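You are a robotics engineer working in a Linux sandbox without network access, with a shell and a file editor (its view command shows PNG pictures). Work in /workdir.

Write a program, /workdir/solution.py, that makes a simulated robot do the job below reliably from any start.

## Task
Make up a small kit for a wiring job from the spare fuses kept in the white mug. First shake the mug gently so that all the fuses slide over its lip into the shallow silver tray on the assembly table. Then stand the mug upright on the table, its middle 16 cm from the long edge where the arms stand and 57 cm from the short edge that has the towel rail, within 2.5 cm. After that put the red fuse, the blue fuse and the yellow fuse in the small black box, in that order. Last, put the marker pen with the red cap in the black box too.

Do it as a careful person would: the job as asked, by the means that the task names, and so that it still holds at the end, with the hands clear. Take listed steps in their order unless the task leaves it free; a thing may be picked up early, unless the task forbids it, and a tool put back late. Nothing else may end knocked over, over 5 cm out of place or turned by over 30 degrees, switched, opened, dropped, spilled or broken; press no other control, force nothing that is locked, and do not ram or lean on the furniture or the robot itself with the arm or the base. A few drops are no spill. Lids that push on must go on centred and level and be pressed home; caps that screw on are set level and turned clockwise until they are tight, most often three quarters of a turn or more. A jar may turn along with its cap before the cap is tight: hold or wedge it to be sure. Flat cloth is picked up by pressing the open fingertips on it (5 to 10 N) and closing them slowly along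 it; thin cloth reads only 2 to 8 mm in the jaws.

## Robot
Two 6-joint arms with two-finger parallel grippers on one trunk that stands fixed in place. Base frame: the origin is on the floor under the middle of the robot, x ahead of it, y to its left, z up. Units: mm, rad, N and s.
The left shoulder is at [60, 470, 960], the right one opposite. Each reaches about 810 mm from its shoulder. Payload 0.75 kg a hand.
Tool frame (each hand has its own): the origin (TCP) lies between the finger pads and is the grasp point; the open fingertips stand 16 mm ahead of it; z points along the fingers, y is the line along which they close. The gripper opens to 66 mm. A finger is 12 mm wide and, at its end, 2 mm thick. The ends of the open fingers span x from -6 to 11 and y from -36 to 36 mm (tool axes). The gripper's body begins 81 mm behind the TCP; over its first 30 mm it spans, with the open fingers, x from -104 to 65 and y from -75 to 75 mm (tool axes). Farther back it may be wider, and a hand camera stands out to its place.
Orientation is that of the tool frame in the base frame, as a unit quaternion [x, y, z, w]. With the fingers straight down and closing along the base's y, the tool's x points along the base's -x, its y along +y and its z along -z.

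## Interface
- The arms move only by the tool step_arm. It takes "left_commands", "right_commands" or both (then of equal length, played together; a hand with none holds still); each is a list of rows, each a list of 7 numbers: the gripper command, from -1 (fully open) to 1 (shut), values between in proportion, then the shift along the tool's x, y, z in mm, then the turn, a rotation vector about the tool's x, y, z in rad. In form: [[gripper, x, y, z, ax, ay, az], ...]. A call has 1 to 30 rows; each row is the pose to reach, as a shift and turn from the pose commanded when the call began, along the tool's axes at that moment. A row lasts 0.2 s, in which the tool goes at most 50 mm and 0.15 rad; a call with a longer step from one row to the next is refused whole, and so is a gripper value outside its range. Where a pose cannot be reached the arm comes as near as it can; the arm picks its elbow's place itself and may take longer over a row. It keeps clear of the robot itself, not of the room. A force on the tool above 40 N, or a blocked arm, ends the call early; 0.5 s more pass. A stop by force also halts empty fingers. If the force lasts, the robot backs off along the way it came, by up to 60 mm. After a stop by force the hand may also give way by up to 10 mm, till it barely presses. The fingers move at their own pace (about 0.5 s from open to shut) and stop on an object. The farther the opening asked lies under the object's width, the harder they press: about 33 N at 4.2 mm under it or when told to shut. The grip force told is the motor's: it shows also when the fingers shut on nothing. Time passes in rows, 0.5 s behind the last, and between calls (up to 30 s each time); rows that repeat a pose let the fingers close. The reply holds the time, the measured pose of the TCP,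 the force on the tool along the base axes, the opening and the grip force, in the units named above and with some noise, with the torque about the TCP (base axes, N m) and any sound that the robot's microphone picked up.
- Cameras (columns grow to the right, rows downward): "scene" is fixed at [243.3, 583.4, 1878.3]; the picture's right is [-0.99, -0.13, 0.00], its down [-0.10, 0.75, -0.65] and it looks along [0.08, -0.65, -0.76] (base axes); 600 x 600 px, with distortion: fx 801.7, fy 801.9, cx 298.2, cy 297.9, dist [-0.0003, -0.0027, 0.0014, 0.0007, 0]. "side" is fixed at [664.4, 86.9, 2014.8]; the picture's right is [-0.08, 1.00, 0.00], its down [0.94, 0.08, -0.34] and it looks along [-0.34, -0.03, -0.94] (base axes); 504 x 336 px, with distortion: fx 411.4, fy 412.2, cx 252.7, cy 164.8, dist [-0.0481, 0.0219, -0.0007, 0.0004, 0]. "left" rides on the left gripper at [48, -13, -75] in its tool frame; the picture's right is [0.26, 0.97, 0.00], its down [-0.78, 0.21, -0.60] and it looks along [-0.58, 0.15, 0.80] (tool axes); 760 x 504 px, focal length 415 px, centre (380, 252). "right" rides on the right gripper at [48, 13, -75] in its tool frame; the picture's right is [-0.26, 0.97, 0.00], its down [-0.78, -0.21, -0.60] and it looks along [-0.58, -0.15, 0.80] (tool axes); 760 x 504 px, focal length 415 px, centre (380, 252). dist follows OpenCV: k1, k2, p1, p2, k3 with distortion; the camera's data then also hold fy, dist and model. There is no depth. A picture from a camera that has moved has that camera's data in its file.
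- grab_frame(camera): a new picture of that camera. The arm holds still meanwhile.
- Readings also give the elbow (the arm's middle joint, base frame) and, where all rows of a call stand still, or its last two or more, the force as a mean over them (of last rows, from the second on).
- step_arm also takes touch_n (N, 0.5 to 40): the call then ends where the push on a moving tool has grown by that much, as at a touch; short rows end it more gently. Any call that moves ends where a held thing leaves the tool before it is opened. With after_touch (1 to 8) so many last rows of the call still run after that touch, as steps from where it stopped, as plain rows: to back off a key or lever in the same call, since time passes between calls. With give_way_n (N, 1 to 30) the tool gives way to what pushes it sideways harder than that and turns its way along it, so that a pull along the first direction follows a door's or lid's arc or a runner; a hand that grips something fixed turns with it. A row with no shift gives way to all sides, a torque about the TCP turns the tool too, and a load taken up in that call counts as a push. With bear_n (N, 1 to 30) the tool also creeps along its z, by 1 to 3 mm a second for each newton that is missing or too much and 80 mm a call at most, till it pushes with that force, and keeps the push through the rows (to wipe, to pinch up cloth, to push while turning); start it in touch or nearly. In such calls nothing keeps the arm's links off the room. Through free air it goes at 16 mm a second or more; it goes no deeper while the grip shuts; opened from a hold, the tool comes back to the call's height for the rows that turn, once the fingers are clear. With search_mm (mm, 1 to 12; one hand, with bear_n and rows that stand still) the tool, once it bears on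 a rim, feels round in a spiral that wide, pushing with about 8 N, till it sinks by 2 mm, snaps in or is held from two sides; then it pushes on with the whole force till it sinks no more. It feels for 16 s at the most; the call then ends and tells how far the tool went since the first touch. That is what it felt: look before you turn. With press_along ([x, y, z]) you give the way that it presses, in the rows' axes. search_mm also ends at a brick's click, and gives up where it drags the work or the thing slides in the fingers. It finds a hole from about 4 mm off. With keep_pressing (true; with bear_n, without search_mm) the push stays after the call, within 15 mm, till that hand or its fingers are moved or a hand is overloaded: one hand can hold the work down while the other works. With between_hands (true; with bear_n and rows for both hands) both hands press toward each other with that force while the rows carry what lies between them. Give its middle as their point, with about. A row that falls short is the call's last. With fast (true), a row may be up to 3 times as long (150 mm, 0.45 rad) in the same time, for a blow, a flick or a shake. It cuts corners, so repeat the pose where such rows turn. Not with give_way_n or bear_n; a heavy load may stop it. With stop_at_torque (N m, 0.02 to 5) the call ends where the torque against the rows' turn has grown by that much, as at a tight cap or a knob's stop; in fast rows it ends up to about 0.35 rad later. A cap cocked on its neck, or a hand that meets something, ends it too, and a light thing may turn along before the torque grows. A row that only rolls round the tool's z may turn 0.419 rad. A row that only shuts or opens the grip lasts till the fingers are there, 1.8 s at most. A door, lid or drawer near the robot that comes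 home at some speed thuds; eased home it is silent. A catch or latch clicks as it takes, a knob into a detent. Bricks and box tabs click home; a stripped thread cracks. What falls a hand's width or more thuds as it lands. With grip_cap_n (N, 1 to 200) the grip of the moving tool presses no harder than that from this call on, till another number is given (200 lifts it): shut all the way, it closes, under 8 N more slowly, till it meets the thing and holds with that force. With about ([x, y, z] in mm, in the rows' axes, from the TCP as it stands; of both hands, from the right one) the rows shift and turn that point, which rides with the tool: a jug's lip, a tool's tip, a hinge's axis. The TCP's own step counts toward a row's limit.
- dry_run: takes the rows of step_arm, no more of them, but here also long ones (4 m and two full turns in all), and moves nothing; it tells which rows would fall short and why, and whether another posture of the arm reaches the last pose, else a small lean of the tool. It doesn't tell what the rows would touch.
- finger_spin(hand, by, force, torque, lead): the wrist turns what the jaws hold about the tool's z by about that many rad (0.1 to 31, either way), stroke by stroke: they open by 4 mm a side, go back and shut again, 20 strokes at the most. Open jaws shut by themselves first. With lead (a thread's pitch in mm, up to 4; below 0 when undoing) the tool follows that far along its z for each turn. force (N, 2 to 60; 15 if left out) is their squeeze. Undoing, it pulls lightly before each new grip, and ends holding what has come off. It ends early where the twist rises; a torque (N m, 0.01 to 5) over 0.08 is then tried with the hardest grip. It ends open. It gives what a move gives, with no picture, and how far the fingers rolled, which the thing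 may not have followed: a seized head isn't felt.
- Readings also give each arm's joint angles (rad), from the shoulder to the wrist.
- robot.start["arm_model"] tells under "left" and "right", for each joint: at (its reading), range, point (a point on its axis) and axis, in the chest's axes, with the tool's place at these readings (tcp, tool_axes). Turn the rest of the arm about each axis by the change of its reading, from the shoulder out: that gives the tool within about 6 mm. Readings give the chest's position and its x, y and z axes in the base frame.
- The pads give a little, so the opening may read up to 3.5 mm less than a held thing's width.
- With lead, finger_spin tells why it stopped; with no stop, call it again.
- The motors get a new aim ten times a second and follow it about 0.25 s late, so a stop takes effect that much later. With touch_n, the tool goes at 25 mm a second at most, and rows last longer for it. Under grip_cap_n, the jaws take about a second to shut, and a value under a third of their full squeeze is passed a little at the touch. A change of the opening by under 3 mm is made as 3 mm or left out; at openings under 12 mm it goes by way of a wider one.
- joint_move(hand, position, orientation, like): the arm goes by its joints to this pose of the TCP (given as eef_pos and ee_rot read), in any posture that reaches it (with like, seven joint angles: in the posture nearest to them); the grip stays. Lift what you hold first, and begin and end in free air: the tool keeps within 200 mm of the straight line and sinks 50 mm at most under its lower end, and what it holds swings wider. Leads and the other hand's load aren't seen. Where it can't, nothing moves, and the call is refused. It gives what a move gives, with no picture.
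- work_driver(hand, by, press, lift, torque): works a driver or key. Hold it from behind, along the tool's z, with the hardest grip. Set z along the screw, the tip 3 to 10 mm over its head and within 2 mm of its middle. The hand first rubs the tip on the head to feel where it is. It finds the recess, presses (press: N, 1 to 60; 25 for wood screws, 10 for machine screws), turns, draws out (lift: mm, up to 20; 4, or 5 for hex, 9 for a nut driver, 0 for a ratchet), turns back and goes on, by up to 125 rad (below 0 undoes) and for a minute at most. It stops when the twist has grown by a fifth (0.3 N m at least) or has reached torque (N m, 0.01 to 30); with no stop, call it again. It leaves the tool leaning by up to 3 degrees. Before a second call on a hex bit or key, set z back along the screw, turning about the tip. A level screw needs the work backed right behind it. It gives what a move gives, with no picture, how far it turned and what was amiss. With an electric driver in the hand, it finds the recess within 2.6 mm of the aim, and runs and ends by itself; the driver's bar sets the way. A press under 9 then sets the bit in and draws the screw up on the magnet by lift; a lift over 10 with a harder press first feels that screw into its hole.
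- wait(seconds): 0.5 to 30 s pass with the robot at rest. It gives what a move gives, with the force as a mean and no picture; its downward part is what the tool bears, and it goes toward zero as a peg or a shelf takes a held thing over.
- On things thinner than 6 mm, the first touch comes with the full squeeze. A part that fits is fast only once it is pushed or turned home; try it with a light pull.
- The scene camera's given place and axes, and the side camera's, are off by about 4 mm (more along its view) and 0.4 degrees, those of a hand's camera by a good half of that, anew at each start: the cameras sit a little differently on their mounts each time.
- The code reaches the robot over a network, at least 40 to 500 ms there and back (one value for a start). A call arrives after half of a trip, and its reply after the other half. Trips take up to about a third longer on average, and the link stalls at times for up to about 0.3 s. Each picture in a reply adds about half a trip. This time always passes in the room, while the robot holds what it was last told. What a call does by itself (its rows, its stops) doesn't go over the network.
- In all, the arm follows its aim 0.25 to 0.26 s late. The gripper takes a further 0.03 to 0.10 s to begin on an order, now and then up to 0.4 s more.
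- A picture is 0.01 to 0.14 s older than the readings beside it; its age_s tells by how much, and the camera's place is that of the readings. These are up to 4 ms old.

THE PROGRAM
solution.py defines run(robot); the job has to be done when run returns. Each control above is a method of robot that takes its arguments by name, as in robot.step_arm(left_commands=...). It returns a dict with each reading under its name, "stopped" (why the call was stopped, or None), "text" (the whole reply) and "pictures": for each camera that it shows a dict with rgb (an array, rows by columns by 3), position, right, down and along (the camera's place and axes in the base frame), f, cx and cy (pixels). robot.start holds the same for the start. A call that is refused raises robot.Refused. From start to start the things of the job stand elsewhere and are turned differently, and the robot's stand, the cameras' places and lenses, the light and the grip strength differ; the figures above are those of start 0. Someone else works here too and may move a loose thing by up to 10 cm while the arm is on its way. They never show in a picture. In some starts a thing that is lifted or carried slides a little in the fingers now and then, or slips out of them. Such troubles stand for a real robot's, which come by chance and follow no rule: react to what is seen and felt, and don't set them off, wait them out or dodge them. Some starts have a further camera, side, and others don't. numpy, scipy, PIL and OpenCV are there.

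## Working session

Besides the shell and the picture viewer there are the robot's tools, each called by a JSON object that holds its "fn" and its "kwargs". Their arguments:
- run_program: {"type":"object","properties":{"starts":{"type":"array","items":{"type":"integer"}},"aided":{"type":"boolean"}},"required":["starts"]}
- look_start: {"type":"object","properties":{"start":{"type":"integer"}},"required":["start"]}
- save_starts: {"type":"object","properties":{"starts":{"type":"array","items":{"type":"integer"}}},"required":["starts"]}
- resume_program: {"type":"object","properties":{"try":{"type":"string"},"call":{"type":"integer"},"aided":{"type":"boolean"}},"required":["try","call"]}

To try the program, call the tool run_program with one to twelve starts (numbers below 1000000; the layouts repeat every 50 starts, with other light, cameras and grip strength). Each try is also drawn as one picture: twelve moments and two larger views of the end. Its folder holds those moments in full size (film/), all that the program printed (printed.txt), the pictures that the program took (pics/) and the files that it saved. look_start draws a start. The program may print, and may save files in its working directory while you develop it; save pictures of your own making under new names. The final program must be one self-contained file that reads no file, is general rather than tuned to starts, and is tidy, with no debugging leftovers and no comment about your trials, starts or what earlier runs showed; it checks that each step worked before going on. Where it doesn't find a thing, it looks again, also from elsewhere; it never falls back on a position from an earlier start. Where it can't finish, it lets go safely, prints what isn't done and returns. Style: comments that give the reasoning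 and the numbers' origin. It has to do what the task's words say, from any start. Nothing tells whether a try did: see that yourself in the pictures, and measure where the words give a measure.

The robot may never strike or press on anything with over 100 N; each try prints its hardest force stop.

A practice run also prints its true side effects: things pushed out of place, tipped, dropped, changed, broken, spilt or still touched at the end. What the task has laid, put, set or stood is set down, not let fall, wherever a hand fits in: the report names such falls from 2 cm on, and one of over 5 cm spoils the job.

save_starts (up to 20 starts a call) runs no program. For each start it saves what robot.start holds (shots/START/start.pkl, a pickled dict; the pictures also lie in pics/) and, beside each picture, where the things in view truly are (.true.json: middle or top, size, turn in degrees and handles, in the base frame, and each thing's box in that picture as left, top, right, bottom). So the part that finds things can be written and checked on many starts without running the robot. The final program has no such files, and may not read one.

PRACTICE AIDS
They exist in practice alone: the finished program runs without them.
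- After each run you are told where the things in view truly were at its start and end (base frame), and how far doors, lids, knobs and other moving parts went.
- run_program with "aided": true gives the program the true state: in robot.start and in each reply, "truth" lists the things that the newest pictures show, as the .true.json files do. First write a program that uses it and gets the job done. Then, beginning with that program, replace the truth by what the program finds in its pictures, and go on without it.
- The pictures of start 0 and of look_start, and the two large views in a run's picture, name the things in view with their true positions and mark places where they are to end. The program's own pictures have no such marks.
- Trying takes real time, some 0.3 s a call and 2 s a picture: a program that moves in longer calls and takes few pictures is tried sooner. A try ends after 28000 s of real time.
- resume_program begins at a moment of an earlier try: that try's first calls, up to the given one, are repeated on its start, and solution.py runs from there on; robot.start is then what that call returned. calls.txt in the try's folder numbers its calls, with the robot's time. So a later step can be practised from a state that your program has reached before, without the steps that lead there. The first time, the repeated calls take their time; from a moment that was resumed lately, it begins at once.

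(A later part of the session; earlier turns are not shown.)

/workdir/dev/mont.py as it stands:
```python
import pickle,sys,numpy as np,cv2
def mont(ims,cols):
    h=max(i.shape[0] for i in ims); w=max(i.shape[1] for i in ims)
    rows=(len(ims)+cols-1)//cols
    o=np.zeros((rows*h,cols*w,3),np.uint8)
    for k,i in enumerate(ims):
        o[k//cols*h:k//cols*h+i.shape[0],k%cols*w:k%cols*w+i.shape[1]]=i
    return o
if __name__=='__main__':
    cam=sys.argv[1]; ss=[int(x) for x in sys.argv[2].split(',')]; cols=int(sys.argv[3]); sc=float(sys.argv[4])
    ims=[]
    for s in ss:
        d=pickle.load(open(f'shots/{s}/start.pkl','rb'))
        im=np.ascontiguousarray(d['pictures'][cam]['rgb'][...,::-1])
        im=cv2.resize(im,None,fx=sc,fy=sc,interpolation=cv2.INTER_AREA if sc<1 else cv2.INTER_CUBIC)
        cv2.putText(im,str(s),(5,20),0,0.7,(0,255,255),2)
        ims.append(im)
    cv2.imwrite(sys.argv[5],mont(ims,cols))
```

```bash
cd /workdir && ls && ls dev runs && ls runs/009_start3 runs/009_start3/pics | head -120 && wc -l dev/*.py
```

```text
dev
pics
runs
shots
solution.py
start0
v
dev:
aided.py
base.py
e1.py
e2.py
e3.py
e4.py
last.sh
mont.py
mp.py
ov.py
summ.py

runs:
004_start3
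005_start3
006_start3
007_start3
008_start3
009_start3
runs/009_start3:
calls.txt
film
film.png
log.pkl
log.txt
pics
printed.txt
solution.py

runs/009_start3/pics:
000_left.json
000_left.png
000_right.json
000_right.png
000_scene.json
000_scene.png
000_side.json
000_side.png
001_scene.json
001_scene.png
003_left.json
003_left.png
007_left.json
007_left.png
011_left.json
011_left.png
013_left.json
013_left.png
017_left.json
017_left.png
019_left.json
019_left.png
022_left.json
022_left.png
024_left.json
024_left.png
025_scene.json
025_scene.png
029_scene.json
029_scene.png
032_scene.json
032_scene.png
033_left.json
033_left.png
035_scene.json
035_scene.png
037_scene.json
037_scene.png
039_scene.json
039_scene.png
041_scene.json
041_scene.png
048_scene.json
048_scene.png
049_left.json
049_left.png
052_left.json
052_left.png
055_left.json
055_left.png
060_left.json
060_left.png
064_scene.json
064_scene.png
066_right.json
066_right.png
072_right.json
072_right.png
078_right.json
078_right.png
081_right.json
081_right.png
083_right.json
083_right.png
087_right.json
087_right.png
089_right.json
089_right.png
095_right.json
095_right.png
099_right.json
099_right.png
101_right.json
101_right.png
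107_right.json
107_right.png
113_right.json
113_right.png
115_right.json
115_right.png
117_right.json
117_right.png
121_right.json
121_right.png
123_right.json
123_right.png
129_right.json
129_right.png
133_right.json
133_right.png
135_right.json
135_right.png
140_right.json
140_right.png
146_right.json
146_right.png
148_right.json
148_right.png
151_right.json
151_right.png
153_right.json
153_right.png
158_right.json
158_right.png
164_right.json
164_right.png
166_right.json
166_right.png
169_right.json
  201 dev/aided.py
  115 dev/base.py
   29 dev/e1.py
   30 dev/e2.py
   28 dev/e3.py
   35 dev/e4.py
   18 dev/mont.py
   12 dev/mp.py
   39 dev/ov.py
   13 dev/summ.py
  520 total
```

```bash
cd /workdir && cat dev/aided.py
```

```text
import pickle, cv2
import numpy as np
from scipy.spatial.transform import Rotation as Rot
np.set_printoptions(precision=1, suppress=True, linewidth=200)
UP = np.array([0, 0, 1.])
def rot(v): return Rot.from_rotvec(v).as_matrix()
def rv(R): return Rot.from_matrix(R).as_rotvec()
def flat(a): return np.array([np.cos(a), np.sin(a), 0.])
def tool_R(azim, pitch, roll=0.0):
    a, p = np.radians([azim, pitch])
    z = np.array([np.cos(a)*np.cos(p), np.sin(a)*np.cos(p), -np.sin(p)])
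    y = np.array([-np.sin(a), np.cos(a), 0.0])
    return np.c_[np.cross(y, z), y, z] @ rot([0, 0, np.radians(roll)])
LOG = []; TXT = open('log.txt', 'w')
def say(*a): print(*a, file=TXT, flush=True)
class Arm:
    def __init__(s, robot, h):
        s.robot, s.h = robot, h; s.r = robot.start; s.g = -1.0
        s.S = np.array([60, 470 if h == 'left' else -470, 960.]); s.aim = s.pose()
    def pose(s): return np.array(s.r[s.h+'_eef_pos']), Rot.from_quat(s.r[s.h+'_ee_rot']).as_matrix()
    def ik(s, p, R):
        w = p-200*R[:, 2]-s.S
        psi = np.arctan2(w[1], w[0]); r = np.hypot(w[0], w[1]); D = np.hypot(r, w[2])
        if D > 600: return None
        a = np.arctan2(r, w[2])
        up = a-np.arccos((305.9**2+D*D-300**2)/(2*305.9*D)); fore = a+np.arccos((300**2+D*D-305.9**2)/(2*300*D))
        W = (rot([0, 0, psi])@rot([0, fore, 0])).T@R
        return np.array([psi, up, fore, np.arctan2(W[1, 2], W[0, 2]), np.arccos(np.clip(W[2, 2], -1, 1)), np.arctan2(W[2, 1], -W[2, 0])])
    def ok(s, p, R):
        q = s.ik(p, R)
        return q is not None and abs(q[3]) < 2.6 and 0.35 < q[4] < 2.15 and abs(q[5]) < 2.9 and q[2]-q[1] > 0.35
    def fk(s, q):
        Z = rot([0, 0, q[0]]); F = Z@rot([0, q[2], 0]); R = F@rot([0, 0, q[3]])@rot([0, q[4], 0])@rot([0, 0, q[5]])
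        return s.S+305.9*(Z@rot([0, q[1], 0]))[:, 2]+300*F[:, 2]+200*R[:, 2], R
    def path(s, poses, tag='', hold=1, **kw):
        poses = list(poses)+[poses[-1]]*hold
        while poses:
            part, poses = poses[:30], poses[30:]
            p0, R0 = s.aim
            s.r = s.robot.step_arm(**{s.h+'_commands': [[float(x) for x in (s.g, *(R0.T@(p-p0)), *rv(R0.T@R))] for p, R in part]}, **kw)
            s.aim = part[-1]
            if s.r['stopped']: s.aim = s.pose(); break
        r = s.r
        say(f"{s.h[0]} {tag:8s} t {r['clock']:6.1f} at", s.pose()[0], 'lag', s.pose()[0]-s.aim[0], 'F', np.array(r[s.h+'_contact_force']), 'w', r[s.h+'_width'], r[s.h+'_grasp_force'], r['stopped'] or '', [l for l in r['text'].split('\n') if not l.startswith(('left', 'right', 'chest', 'clock', 'stopped'))] or '')
        return r['stopped']
    def line(s, p, R=None, step=30, turn=0.1, **kw):
        p = np.array(p, float); p0, R0 = s.aim; R = R0 if R is None else R; w = rv(R0.T@R)
        n = int(max(1, np.ceil(np.linalg.norm(p-p0)/step), np.ceil(np.linalg.norm(w)/turn)))
        return s.path([(p0+(p-p0)*k/n, R0@rot(w*k/n)) for k in range(1, n+1)], **kw)
    def swing(s, p, R, **kw):
        q0, q1 = s.ik(*s.aim), s.ik(np.array(p, float), R)
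        if q0 is None or q1 is None: return s.line(p, R, **kw)
        for n in range(2, 200):
            P = [s.fk(q0+(q1-q0)*k/n) for k in range(n+1)]
            if all(np.linalg.norm(a[0]-b[0]) < 40 and np.linalg.norm(rv(a[1].T@b[1])) < 0.12 for a, b in zip(P, P[1:])): break
        return s.path(P[1:], **kw)
    def by(s, d, **kw): return s.line(s.aim[0]+d, **kw)
    def settle(s, p, n=2):
        for k in range(n):
            e = p-s.pose()[0]
            if np.linalg.norm(e) < 1.5: break
            s.by(e, tag='fix')
    def grip(s, w, n=4, **kw):
        s.g = float(np.clip(1-w/33, -1, 1)); return s.path([s.aim], 'grip', n, **kw)
    def look(s, tag, cam=None):
        cam = cam or s.h
        r = s.robot.grab_frame(camera=cam); p = dict(r['pictures'][cam]); p['png'] = cv2.imencode('.png', p.pop('rgb'))[1]
        LOG.append(dict(tag=tag, cam=cam, pic=p, truth=r['truth'], hand=s.h, read={k: v for k, v in s.r.items() if k not in ('pictures', 'truth')}))
        for o in r['truth']:
            n = o['name'] if o['name'] != 'parts tray' else ('tray' if o['size'][2] < 40 else 'box')
            if n in ('mug', 'tray', 'box', 'marker pen', 'assembly table'):
                if n in T and 'centre' in o and n in ('tray', 'box') and np.abs(np.subtract(T[n]['centre'], o['centre'])).max() > 4: say('   MOVED', n, T[n]['centre'], o['centre'], T[n]['yaw'], o['yaw'])
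                T[n] = o
        T['fuses'] = [o for o in r['truth'] if o['name'] == 'fuse']
        say('   look', tag, 'mug', T['mug']['centre'], T['mug']['yaw'], T['mug']['tilt'], 'pen', T['marker pen']['centre'], T['marker pen']['yaw'], [(o['centre'], o['yaw'], o['tilt']) for o in T['fuses']]) if len(T) >= 6 else None
    def touch(s, z):
        s.by([0, 0, -10], step=3, hold=0, tag='pre')
        return s.line([*s.aim[0][:2], z], step=3, touch_n=5, tag='touch')
    def lean(s, p, azim=None, top=88):
        for pitch in range(top, 30, -3):
            az = np.degrees(np.arctan2(p[1]-s.S[1], p[0]-s.S[0])) if azim is None else azim
            R = tool_R(az, pitch)
            if s.ok(p, R) and s.ok(p+50*UP, R): return R
T = {}
def mug_frame():
    m = T['mug']; hd = flat(np.radians(m['yaw'])); base = np.array(m['centre'])-19*hd; base[2] = 920
    return base, hd
def job(robot):
    L, Rr = Arm(robot, 'left'), Arm(robot, 'right')
    L.look('start', 'scene')
    top = T['assembly table']['top']; corner = np.array([top[0]-412, top[1]+923, 920.]); goal = corner+[160, -570, 0]
    if Rr.pose()[0][1] > -400: Rr.swing([300, -470, 1160], tool_R(0, 90))
    L.swing([corner[0]+10, 560, 1160], tool_R(20, 90)); L.look('corner_far')
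    L.swing(corner+[10, -10, 90], tool_R(45, 90)); L.line(corner+[10, -10, 50]); L.look('corner_near'); L.by([0, 0, 130])
    for attempt in range(3):
        base, hd = mug_frame(); az = T['mug']['yaw']+90
        R = tool_R(az, 75); L.swing(base+hd*35-flat(np.radians(az))*75+[0, 0, 130], R); L.look('mug_far')
        base, hd = mug_frame()
        R = tool_R(az, 30); p = base+hd*73+[0, 0, 58]+R[:, 2]*2
        L.g = 0.0
        L.line(p-75*R[:, 2], R); L.look('mug_mid')
        L.line(p-40*R[:, 2], R, step=10); L.settle(p-40*R[:, 2]); L.look('mug_near')
        if np.linalg.norm(mug_frame()[0]-base) > 6: say('MUG MOVED'); L.by(-60*R[:, 2]+[0, 0, 60]); L.g = -1.0; continue
        L.by(40*R[:, 2], step=8); L.settle(p); L.look('mug_at')
        if np.linalg.norm(mug_frame()[0]-base) > 12: say('MUG MOVED'); L.by(-90*R[:, 2]); L.by([0, 0, 60]); L.g = -1.0; continue
        break
    L.grip(0); L.look('mug_gripped')
    L.by([0, 0, 50], step=6); L.look('mug_lifted'); L.look('mug_lifted', 'scene')
    droop = np.radians(T['mug']['tilt']-2)
    Rw = rot(np.cross(UP, -hd)*droop)@np.c_[hd, np.cross(UP, hd), UP]
    Rm = R.T@Rw; pm = R.T@(Rw@np.array([-73, 0, -58.])-R[:, 2]*2)
    tray = np.array(T['tray']['centre']); long = flat(np.radians(T['tray']['yaw']))
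    def pour(beta, kappa, tilt, lip):
        u = flat(beta); M = rot(np.cross(UP, u)*tilt)@np.c_[-u, np.cross(UP, -u), UP]
        o = lip-M@[-39, 0, 95]; M = M@rot([0, 0, kappa]); Rt = M@Rm.T
        return o-Rt@pm, Rt
    best = None
    for b in range(-40, 100, 10):
        for k in range(-50, 51, 10):
            be, ka = np.radians([b, k]); lip = np.r_[tray[:2], 958]-12*flat(be)
            P = [pour(be, ka, np.radians(t), lip+[0, 0, max(0, 90-t)*1.1]+long*e) for t, e in ((10, 0), (50, 0), (90, 25), (90, -25), (120, 25), (120, -25))]
            if all(L.ok(*x) for x in P) and all(x[1][2, 2] < 0.0 for x in P):
                c = abs(k)+0.3*abs(b-20)-40*min(L.ik(*x)[4] for x in P)
                if best is None or c < best[0]: best = c, be, ka
    _, be, ka = best; say('pour', np.degrees([be, ka])); lip = np.r_[tray[:2], 960]-12*flat(be)
    up_pose = L.aim
    L.by([0, 0, 25]); L.line(*pour(be, ka, np.radians(10), lip+[0, 0, 115]-25*long), step=20, turn=0.06); L.look('carry', 'scene')
    way = [pour(be, ka, np.radians(t), lip+[0, 0, max(0, 90-t)*1.3+10]-25*long) for t in range(10, 89, 3)]
    L.path(way, 'tilt'); L.look('tilted', 'scene'); L.look('tilted')
    rows = []
    for k, t in enumerate(np.linspace(88, 118, 60)):
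        p, R1 = pour(be, ka, np.radians(t), lip+[0, 0, 6]+long*(-25+50*k/59))
        rows.append((p+flat(be)*6*(-1)**k, R1))
    for k in range(4):
        L.path(rows[15*k:15*k+15], 'shake', hold=0); L.look('shake', 'scene')
    L.path([pour(be, ka, np.radians(t), lip+[0, 0, max(0, 90-t)*1.3+15]+25*long) for t in range(118, 5, -6)], 'untilt')
    Rset = np.c_[hd, np.cross(UP, hd), UP]@Rm.T; pset = goal-Rset@pm
    L.line(pset+[0, 0, 60], Rset, step=20, turn=0.06); L.line(pset+[0, 0, 25], step=6); L.settle(pset+[0, 0, 25]); L.look('mug_over', 'scene'); L.look('mug_over')
    L.touch(pset[2]-20); L.look('mug_down'); L.grip(28); L.look('mug_open'); L.by(-60*Rset[:, 2], step=8); L.g = -1.0
    L.line(goal+[-40, 60, 170], tool_R(-70, 70)); L.line(goal+[10, -5, 150], L.lean(goal+[10, -5, 150])); L.look('mug_inside')
    say('RESULT mug', mug_frame()[0]-goal, T['mug']['tilt'])
    L.by([0, 0, 50]); L.swing([300, 470, 1160], tool_R(0, 90)); L.look('poured', 'scene')
    A = Rr
    def view(c, tag, dist=230):
        for pitch in range(100, 40, -5):
            R = tool_R(np.degrees(np.arctan2(c[1]-A.S[1], c[0]-A.S[0])), pitch)
            p = c-R@(np.array([48, 13, -75])+dist*np.array([-0.47, -0.13, 0.87]))
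            if A.ok(p, R): break
        A.g = -1.0; A.swing(p, R); A.look(tag)
    def inside(o, n):
        d = rot([0, 0, -np.radians(T[n]['yaw'])])@np.subtract(o['centre'], T[n]['centre'])
        return (np.abs(d[:2]) < np.array(T[n]['size'][:2])/2).all()
    done = 0
    for k in range(6):
        view(np.array(T['tray']['centre']), 'tray_far', 270)
        fs = [o for o in T['fuses'] if inside(o, 'tray')]
        if not fs: break
        f = fs[0]; c = np.array(f['centre']); rad = np.degrees(np.arctan2(c[1]-A.S[1], c[0]-A.S[0]))
        az = rad+(f['yaw']+90-rad+90) % 180-90
        R = A.lean(c+16*UP, az)
        if R is None: az = rad+(f['yaw']-rad+45) % 90-45; R = A.lean(c+16*UP, az)
        if R is None: say('unreachable'); break
        p = np.r_[c[:2], 925]-16*R[:, 2]; A.g = 1-46/33
        A.line(p+[0, 0, 80], R); A.line(p+[0, 0, 45], step=8); A.settle(p+[0, 0, 45]); A.look('fuse_hover')
        if min(np.linalg.norm(np.subtract(o['centre'], c)) for o in T['fuses']+[dict(centre=[0, 0, 0])]) > 6: say('FUSE MOVED'); A.by([0, 0, 50]); continue
        A.by([0, 0, -15], step=4); A.touch(p[2]-14); A.by([0, 0, 2]); A.look('fuse_at'); A.grip(0, grip_cap_n=15); A.look('fuse_gripped')
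        A.by([0, 0, 50], step=6); A.look('fuse_lifted')
        if A.r['right_width'] < 4: say('EMPTY'); continue
        A.by([0, 0, 50])
        b = np.array(T['box']['centre']); by = np.radians(T['box']['yaw'])
        q = np.r_[b[:2], 930]+flat(by+np.pi/2)*(done-1)*28
        rad = np.degrees(np.arctan2(b[1]-A.S[1], b[0]-A.S[0])); az = rad+(T['box']['yaw']+90-rad+90) % 180-90
        R = A.lean(q+16*UP, az); q = q-16*R[:, 2]
        A.line(q+[0, 0, 110], R); A.look('box_far'); A.line(q+[0, 0, 65], step=10); A.look('box_hover')
        if np.linalg.norm(np.array(T['box']['centre'])-b) > 6: q = q+np.array(T['box']['centre'])-b; A.line(q+[0, 0, 65])
        A.line(q+[0, 0, 22], step=6); A.touch(q[2]-20); A.grip(A.r['right_width']+12); A.look('fuse_put'); A.by([0, 0, 90], step=10); done += 1
        view(np.array(T['box']['centre']), 'box_after', 250)
    for k in range(3):
        view(np.array(T['marker pen']['centre']), 'pen_far', 250)
        f = T['marker pen']; c = np.array(f['centre']); rad = np.degrees(np.arctan2(c[1]-A.S[1], c[0]-A.S[0]))
        az = rad+(f['yaw']-rad+90) % 180-90
        R = A.lean(c+8*UP, az); p = np.r_[c[:2], 924]-16*R[:, 2]; A.g = 1-46/33
        A.line(p+[0, 0, 80], R); A.line(p+[0, 0, 40], step=8); A.settle(p+[0, 0, 40]); A.look('pen_hover')
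        if np.linalg.norm(np.array(T['marker pen']['centre'])-c) > 6: say('PEN MOVED'); A.by([0, 0, 50]); continue
        A.by([0, 0, -15], step=4); A.touch(p[2]-14); A.by([0, 0, 4]); A.look('pen_at'); A.grip(0, grip_cap_n=25)
        A.by([0, 0, 50], step=6); A.look('pen_lifted')
        if A.r['right_width'] < 4: say('EMPTY'); continue
        A.by([0, 0, 55])
        b = np.array(T['box']['centre']); rad = np.degrees(np.arctan2(b[1]-A.S[1], b[0]-A.S[0]))
        az = min((rad+(T['box']['yaw']+s*42-rad+90) % 180-90 for s in (1, -1)), key=lambda a: abs(a-rad))
        R = tool_R(az, np.degrees(np.arcsin(-R[2, 2]))); q = np.r_[b[:2], 930]-16*R[:, 2]
        A.line(q+[0, 0, 120], R); A.look('penbox_far'); A.line(q+[0, 0, 65], step=10); A.settle(q+[0, 0, 65]); A.look('penbox_hover')
        A.by([0, 0, -8], step=4); A.touch(q[2]-20); A.look('pen_down'); A.grip(A.r['right_width']+12); A.by([0, 0, 100], step=10)
        view(np.array(T['box']['centre']), 'box_after', 250)
        break
    A.swing([300, -470, 1160], tool_R(0, 90)); A.look('end', 'scene')
def run(robot):
    try: job(robot)
    except Exception:
        import traceback; say(traceback.format_exc()); print(traceback.format_exc()[-300:])
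    finally: pickle.dump(LOG, open('log.pkl', 'wb'))
```

```bash
cd /workdir && cat dev/mp.py dev/ov.py && python3 - <<'E'
import pickle
L=pickle.load(open('runs/009_start3/log.pkl','rb'))
for i,e in enumerate(L): print(i,e['tag'],e['cam'],end=' | ')
E
ls runs/009_start3/pics/*.png | xargs -n1 basename | tr '\n' ' '
```

```text
import sys,cv2,glob,os
sys.path.insert(0,'/workdir/dev')
from mont import mont
# usage: mp.py out cols scale files...
out,cols,sc=sys.argv[1],int(sys.argv[2]),float(sys.argv[3])
ims=[]
for f in sys.argv[4:]:
    im=cv2.imread(f)
    im=cv2.resize(im,None,fx=sc,fy=sc,interpolation=cv2.INTER_AREA if sc<1 else cv2.INTER_CUBIC)
    cv2.putText(im,os.path.basename(f)[:-4],(5,18),0,0.55,(0,255,255),2)
    ims.append(im)
cv2.imwrite(out,mont(ims,cols))
import sys,pickle,cv2,numpy as np
sys.path.insert(0,'/workdir/dev')
from mont import mont
from scipy.spatial.transform import Rotation as Rot
def proj(p,X):
    R=np.array([p['right'],p['down'],p['along']]); c=(np.atleast_2d(X)-np.array(p['position']))@R.T
    x,y=c[:,0]/c[:,2],c[:,1]/c[:,2]
    if 'dist' in p:
        k1,k2,p1,p2,k3=p['dist']; r2=x*x+y*y; g=1+k1*r2+k2*r2**2+k3*r2**3
        x,y=x*g+2*p1*x*y+p2*(r2+2*x*x),y*g+p1*(r2+2*y*y)+2*p2*x*y
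    uv=np.c_[p['f']*x+p['cx'],p.get('fy',p['f'])*y+p['cy']]
    uv[c[:,2]<5]=np.nan
    return uv
def poly(im,p,X,col,closed=True):
    X=np.array(X,float)
    if closed: X=np.r_[X,X[:1]]
    X=np.concatenate([np.linspace(a,b,8) for a,b in zip(X[:-1],X[1:])])
    uv=proj(p,X)
    for a,b in zip(uv[:-1],uv[1:]):
        if np.isfinite([a,b]).all() and np.abs([a,b]).max()<3000: cv2.line(im,tuple((a*16).astype(int)),tuple((b*16).astype(int)),col,1,cv2.LINE_AA,4)
def draw(p,truth):
    im=np.ascontiguousarray(p['rgb'][...,::-1])
    for o in truth:
        if 'size' not in o or 'centre' not in o: continue
        c=np.array(o['centre']);s=np.array(o['size']);R=Rot.from_euler('z',o['yaw'],degrees=True).as_matrix()
        if o['name']=='mug' and o['tilt']==0:
            a=c-R[:,0]*19; t=np.linspace(0,2*np.pi,30)
            for z in(-47.5,47.5): poly(im,p,a+np.c_[39*np.cos(t),39*np.sin(t),z+0*t],(0,255,0))
        elif o['name'] in('parts tray','marker pen','fuse'):
            for z in(-1,1): poly(im,p,[c+R@(s/2*[a,b,z]) for a,b in((1,1),(1,-1),(-1,-1),(-1,1))],(0,255,0) if z>0 else (255,0,255))
    return im
if __name__=='__main__':
    log=pickle.load(open(sys.argv[1]+'/log.pkl','rb'))
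    ims=[]
    for tag,r in log:
        for cam,p in r.get('pictures',{}).items():
            if cam in sys.argv[2].split(','): ims.append(draw(p,r['truth']))
    sel=[int(i) for i in sys.argv[3].split(',')]
    cv2.imwrite('/workdir/v/a.png',mont([ims[i] for i in sel],2))
0 start scene | 1 corner_far left | 2 corner_near left | 3 mug_far left | 4 mug_mid left | 5 mug_near left | 6 mug_at left | 7 mug_gripped left | 8 mug_lifted left | 9 mug_lifted scene | 10 carry scene | 11 tilted scene | 12 tilted left | 13 shake scene | 14 shake scene | 15 shake scene | 16 shake scene | 17 mug_over scene | 18 mug_over left | 19 mug_down left | 20 mug_open left | 21 mug_inside left | 22 poured scene | 23 tray_far right | 24 fuse_hover right | 25 fuse_at right | 26 fuse_gripped right | 27 fuse_lifted right | 28 box_far right | 29 box_hover right | 30 fuse_put right | 31 box_after right | 32 tray_far right | 33 fuse_hover right | 34 fuse_at right | 35 fuse_gripped right | 36 fuse_lifted right | 37 box_far right | 38 box_hover right | 39 fuse_put right | 40 box_after right | 41 tray_far right | 42 fuse_hover right | 43 fuse_at right | 44 fuse_gripped right | 45 fuse_lifted right | 46 tray_far right | 47 fuse_hover right | 48 fuse_at right | 49 fuse_gripped right | 50 fuse_lifted right | 51 tray_far right | 52 fuse_hover right | 53 fuse_at right | 54 fuse_gripped right | 55 fuse_lifted right | 56 tray_far right | 57 fuse_hover right | 58 fuse_at right | 59 fuse_gripped right | 60 fuse_lifted right | 61 pen_far right | 62 pen_hover right | 63 pen_at right | 64 pen_lifted right | 65 penbox_far right | 66 penbox_hover right | 67 pen_down right | 68 box_after right | 69 end scene | 000_left.png 000_right.png 000_scene.png 000_side.png 001_scene.png 003_left.png 007_left.png 011_left.png 013_left.png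 017_left.png 019_left.png 022_left.png 024_left.png 025_scene.png 029_scene.png 032_scene.png 033_left.png 035_scene.png 037_scene.png 039_scene.png 041_scene.png 048_scene.png 049_left.png 052_left.png 055_left.png 060_left.png 064_scene.png 066_right.png 072_right.png 078_right.png 081_right.png 083_right.png 087_right.png 089_right.png 095_right.png 099_right.png 101_right.png 107_right.png 113_right.png 115_right.png 117_right.png 121_right.png 123_right.png 129_right.png 133_right.png 135_right.png 140_right.png 146_right.png 148_right.png 151_right.png 153_right.png 158_right.png 164_right.png 166_right.png 169_right.png 171_right.png 176_right.png 182_right.png 184_right.png 186_right.png 188_right.png 194_right.png 199_right.png 202_right.png 204_right.png 206_right.png 211_right.png 217_right.png 220_right.png 224_right.png 228_right.png 232_right.png 237_right.png 239_scene.png 
```

View /workdir/start0/pics/000_scene.png

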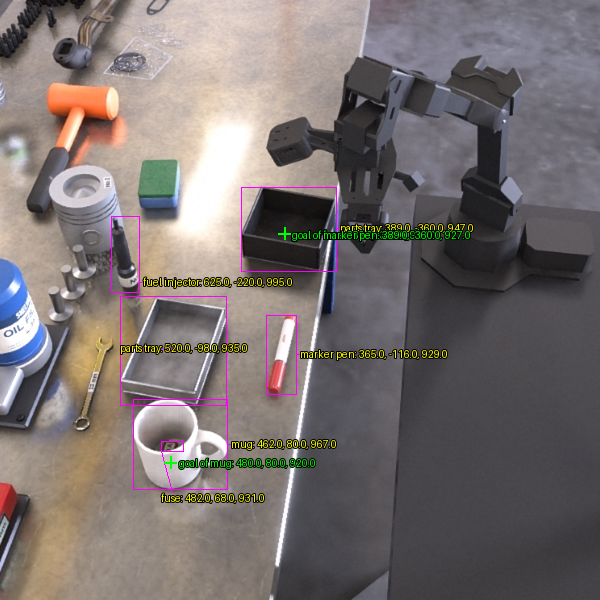

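```bash
cd /workdir && P=runs/009_start3/pics && python3 dev/mp.py v/a.png 2 1 $P/066_right.png $P/072_right.png $P/078_right.png $P/083_right.png && python3 dev/mp.py v/b.png 2 1 $P/003_left.png $P/007_left.png $P/011_left.png $P/060_left.png
```

```text
(no output)
```

View /workdir/v/a.png

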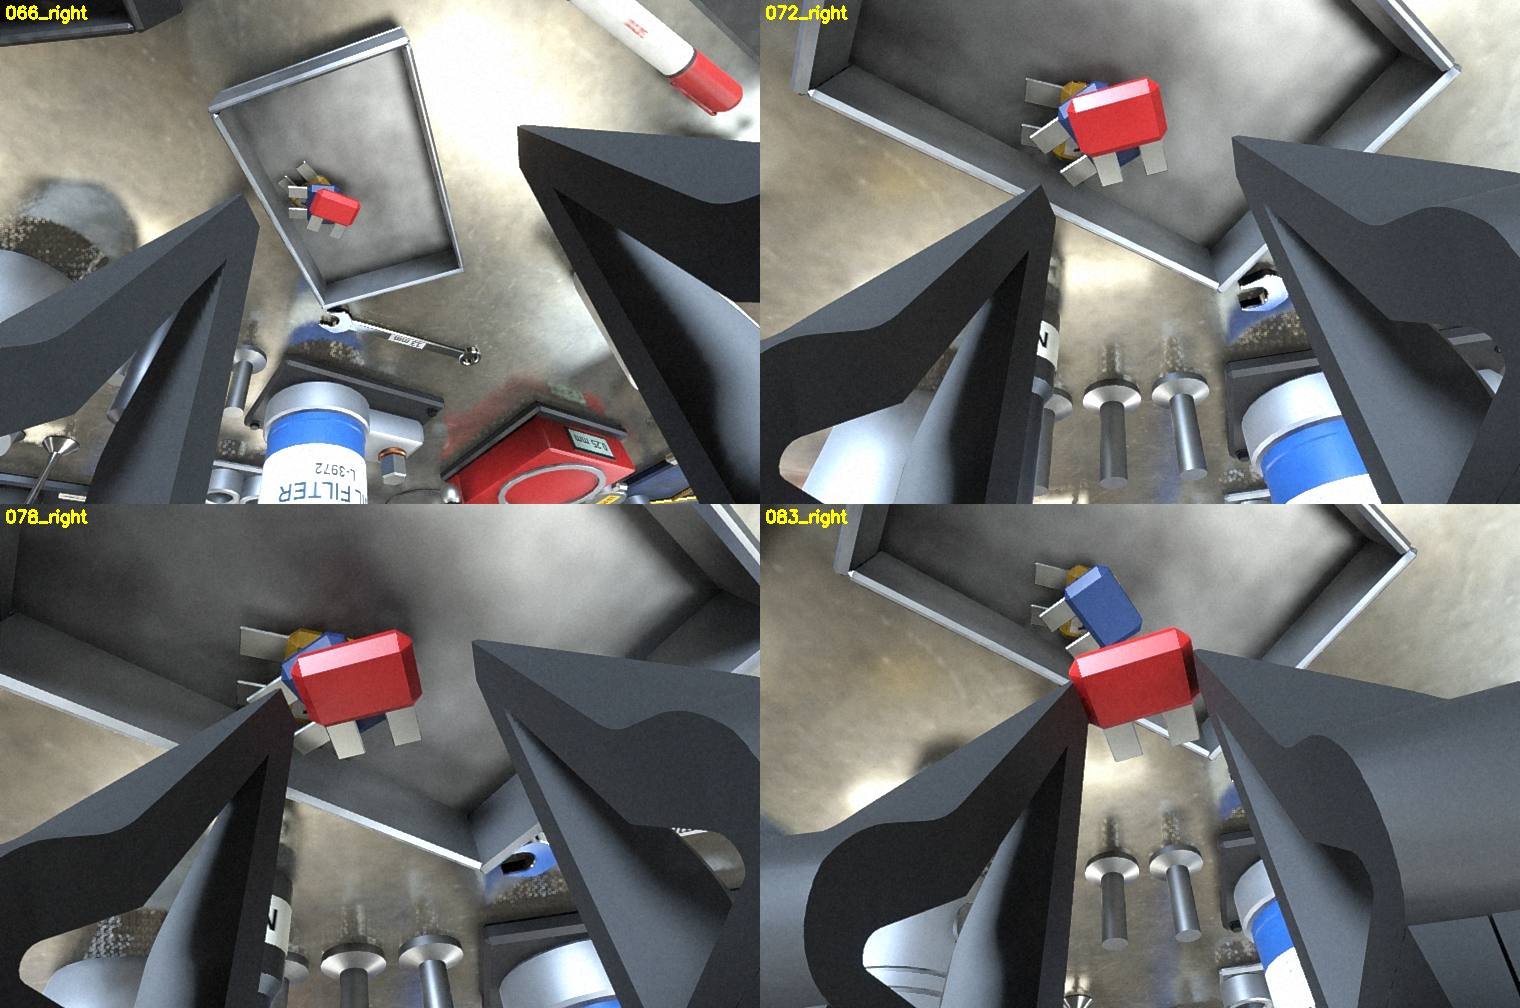

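View /workdir/v/b.png

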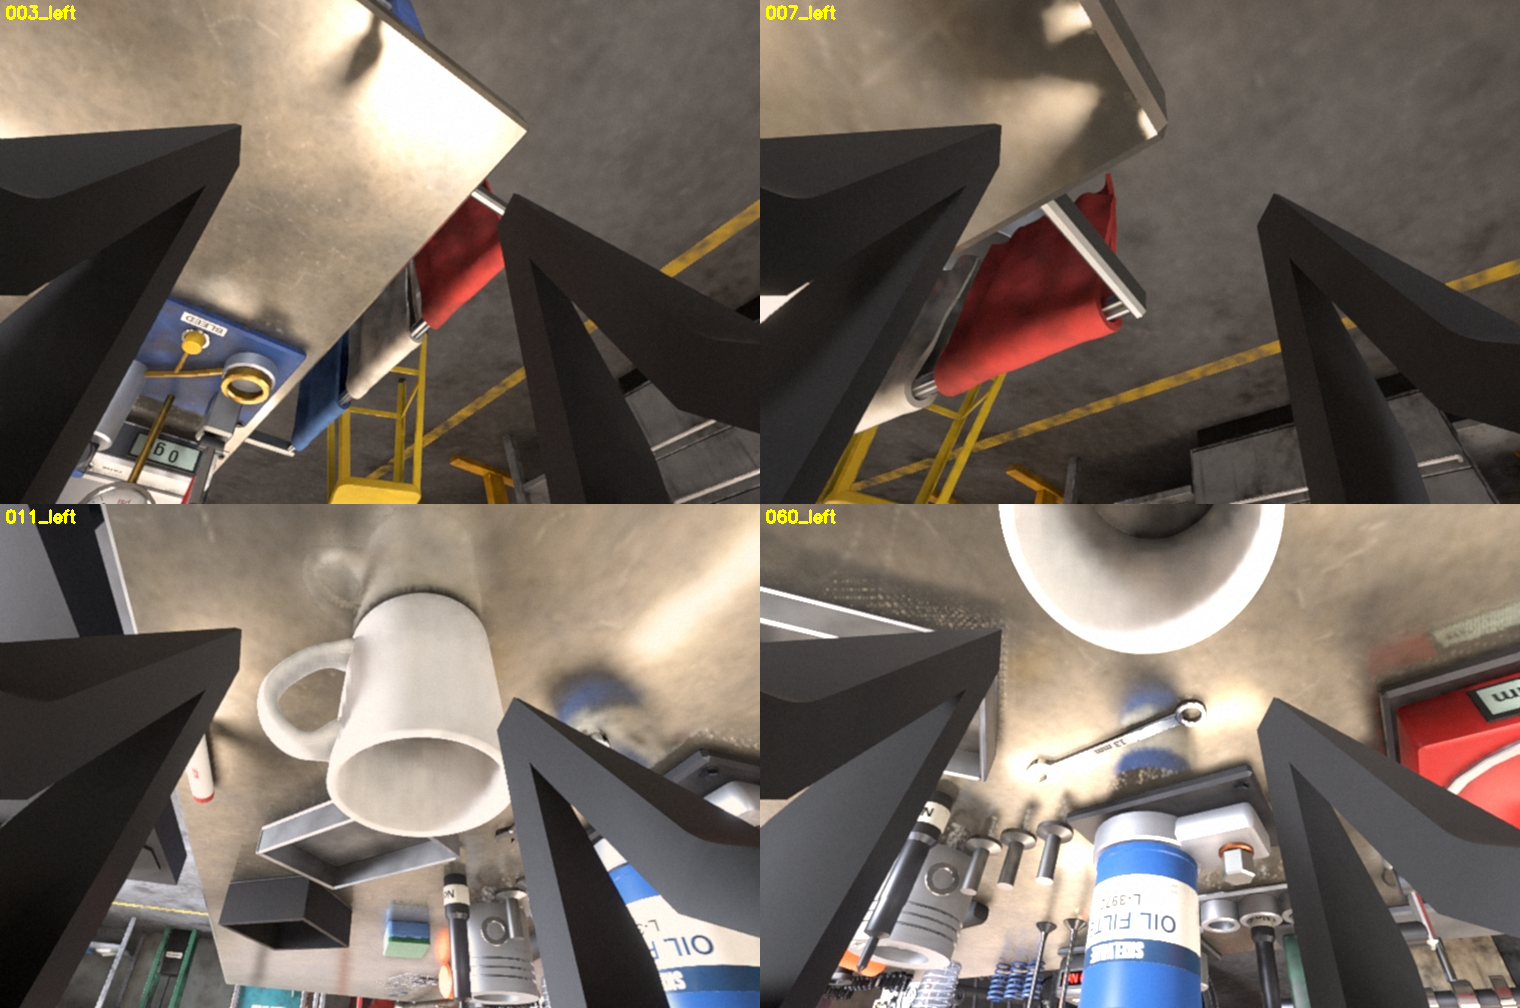

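```bash
cd /workdir && P=runs/009_start3/pics && python3 dev/mp.py v/a.png 3 0.66 $P/013_left.png $P/017_left.png $P/019_left.png $P/024_left.png $P/033_left.png $P/052_left.png $P/087_right.png $P/089_right.png $P/101_right.png $P/211_right.png $P/224_right.png $P/232_right.png && python3 dev/mp.py v/b.png 3 0.8 $P/025_scene.png $P/029_scene.png $P/032_scene.png $P/039_scene.png $P/048_scene.png $P/064_scene.png
python3 - <<'E'
import json,numpy as np,glob
rows=[]
for s in range(50):
    T={}
    for f in glob.glob(f'shots/{s}/pics/*.true.json'):
        d=json.load(open(f)); d=d if isinstance(d,list) else d.get('things',d.get('truth'))
        for o in d:
            n=o['name'] if o['name']!='parts tray' else ('tray' if o['size'][2]<40 else 'box')
            T[n]=o
    r=lambda n,S: np.hypot(*(np.array(T[n]['centre'][:2])-S))
    rows.append([r('tray',[60,-470]),r('tray',[60,470]),r('box',[60,-470]),r('marker pen',[60,-470]),r('mug',[60,470]),np.hypot(*(np.array(T['tray']['centre'][:2])-T['mug']['centre'][:2])),np.hypot(*(np.array(T['tray']['centre'][:2])-T['box']['centre'][:2]))])
rows=np.array(rows)
for n,c in zip(['trayR','trayL','boxR','penR','mugL','tray-mug','tray-box'],rows.T): print(n,np.percentile(c,[0,10,25,50,75,90,100]).round())
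print(np.argsort(-rows[:,0])[:12],np.sort(rows[:,0])[::-1][:12].round(), rows[np.argsort(-rows[:,0])[:12],1].round())
E
```

```text
trayR [508. 545. 564. 588. 609. 655. 706.]
trayL [532. 563. 607. 649. 675. 695. 731.]
boxR [291. 336. 366. 395. 432. 453. 587.]
penR [384. 403. 438. 499. 533. 575. 600.]
mugL [419. 419. 433. 489. 527. 560. 580.]
tray-mug [113. 143. 152. 166. 187. 216. 270.]
tray-box [157. 201. 222. 255. 292. 319. 352.]
[34 17 40 38 27 11 28 30 41 23 14  8] [706. 675. 673. 670. 667. 654. 638. 623. 622. 619. 618. 611.] [677. 694. 583. 666. 578. 551. 660. 660. 668. 650. 564. 613.]
```

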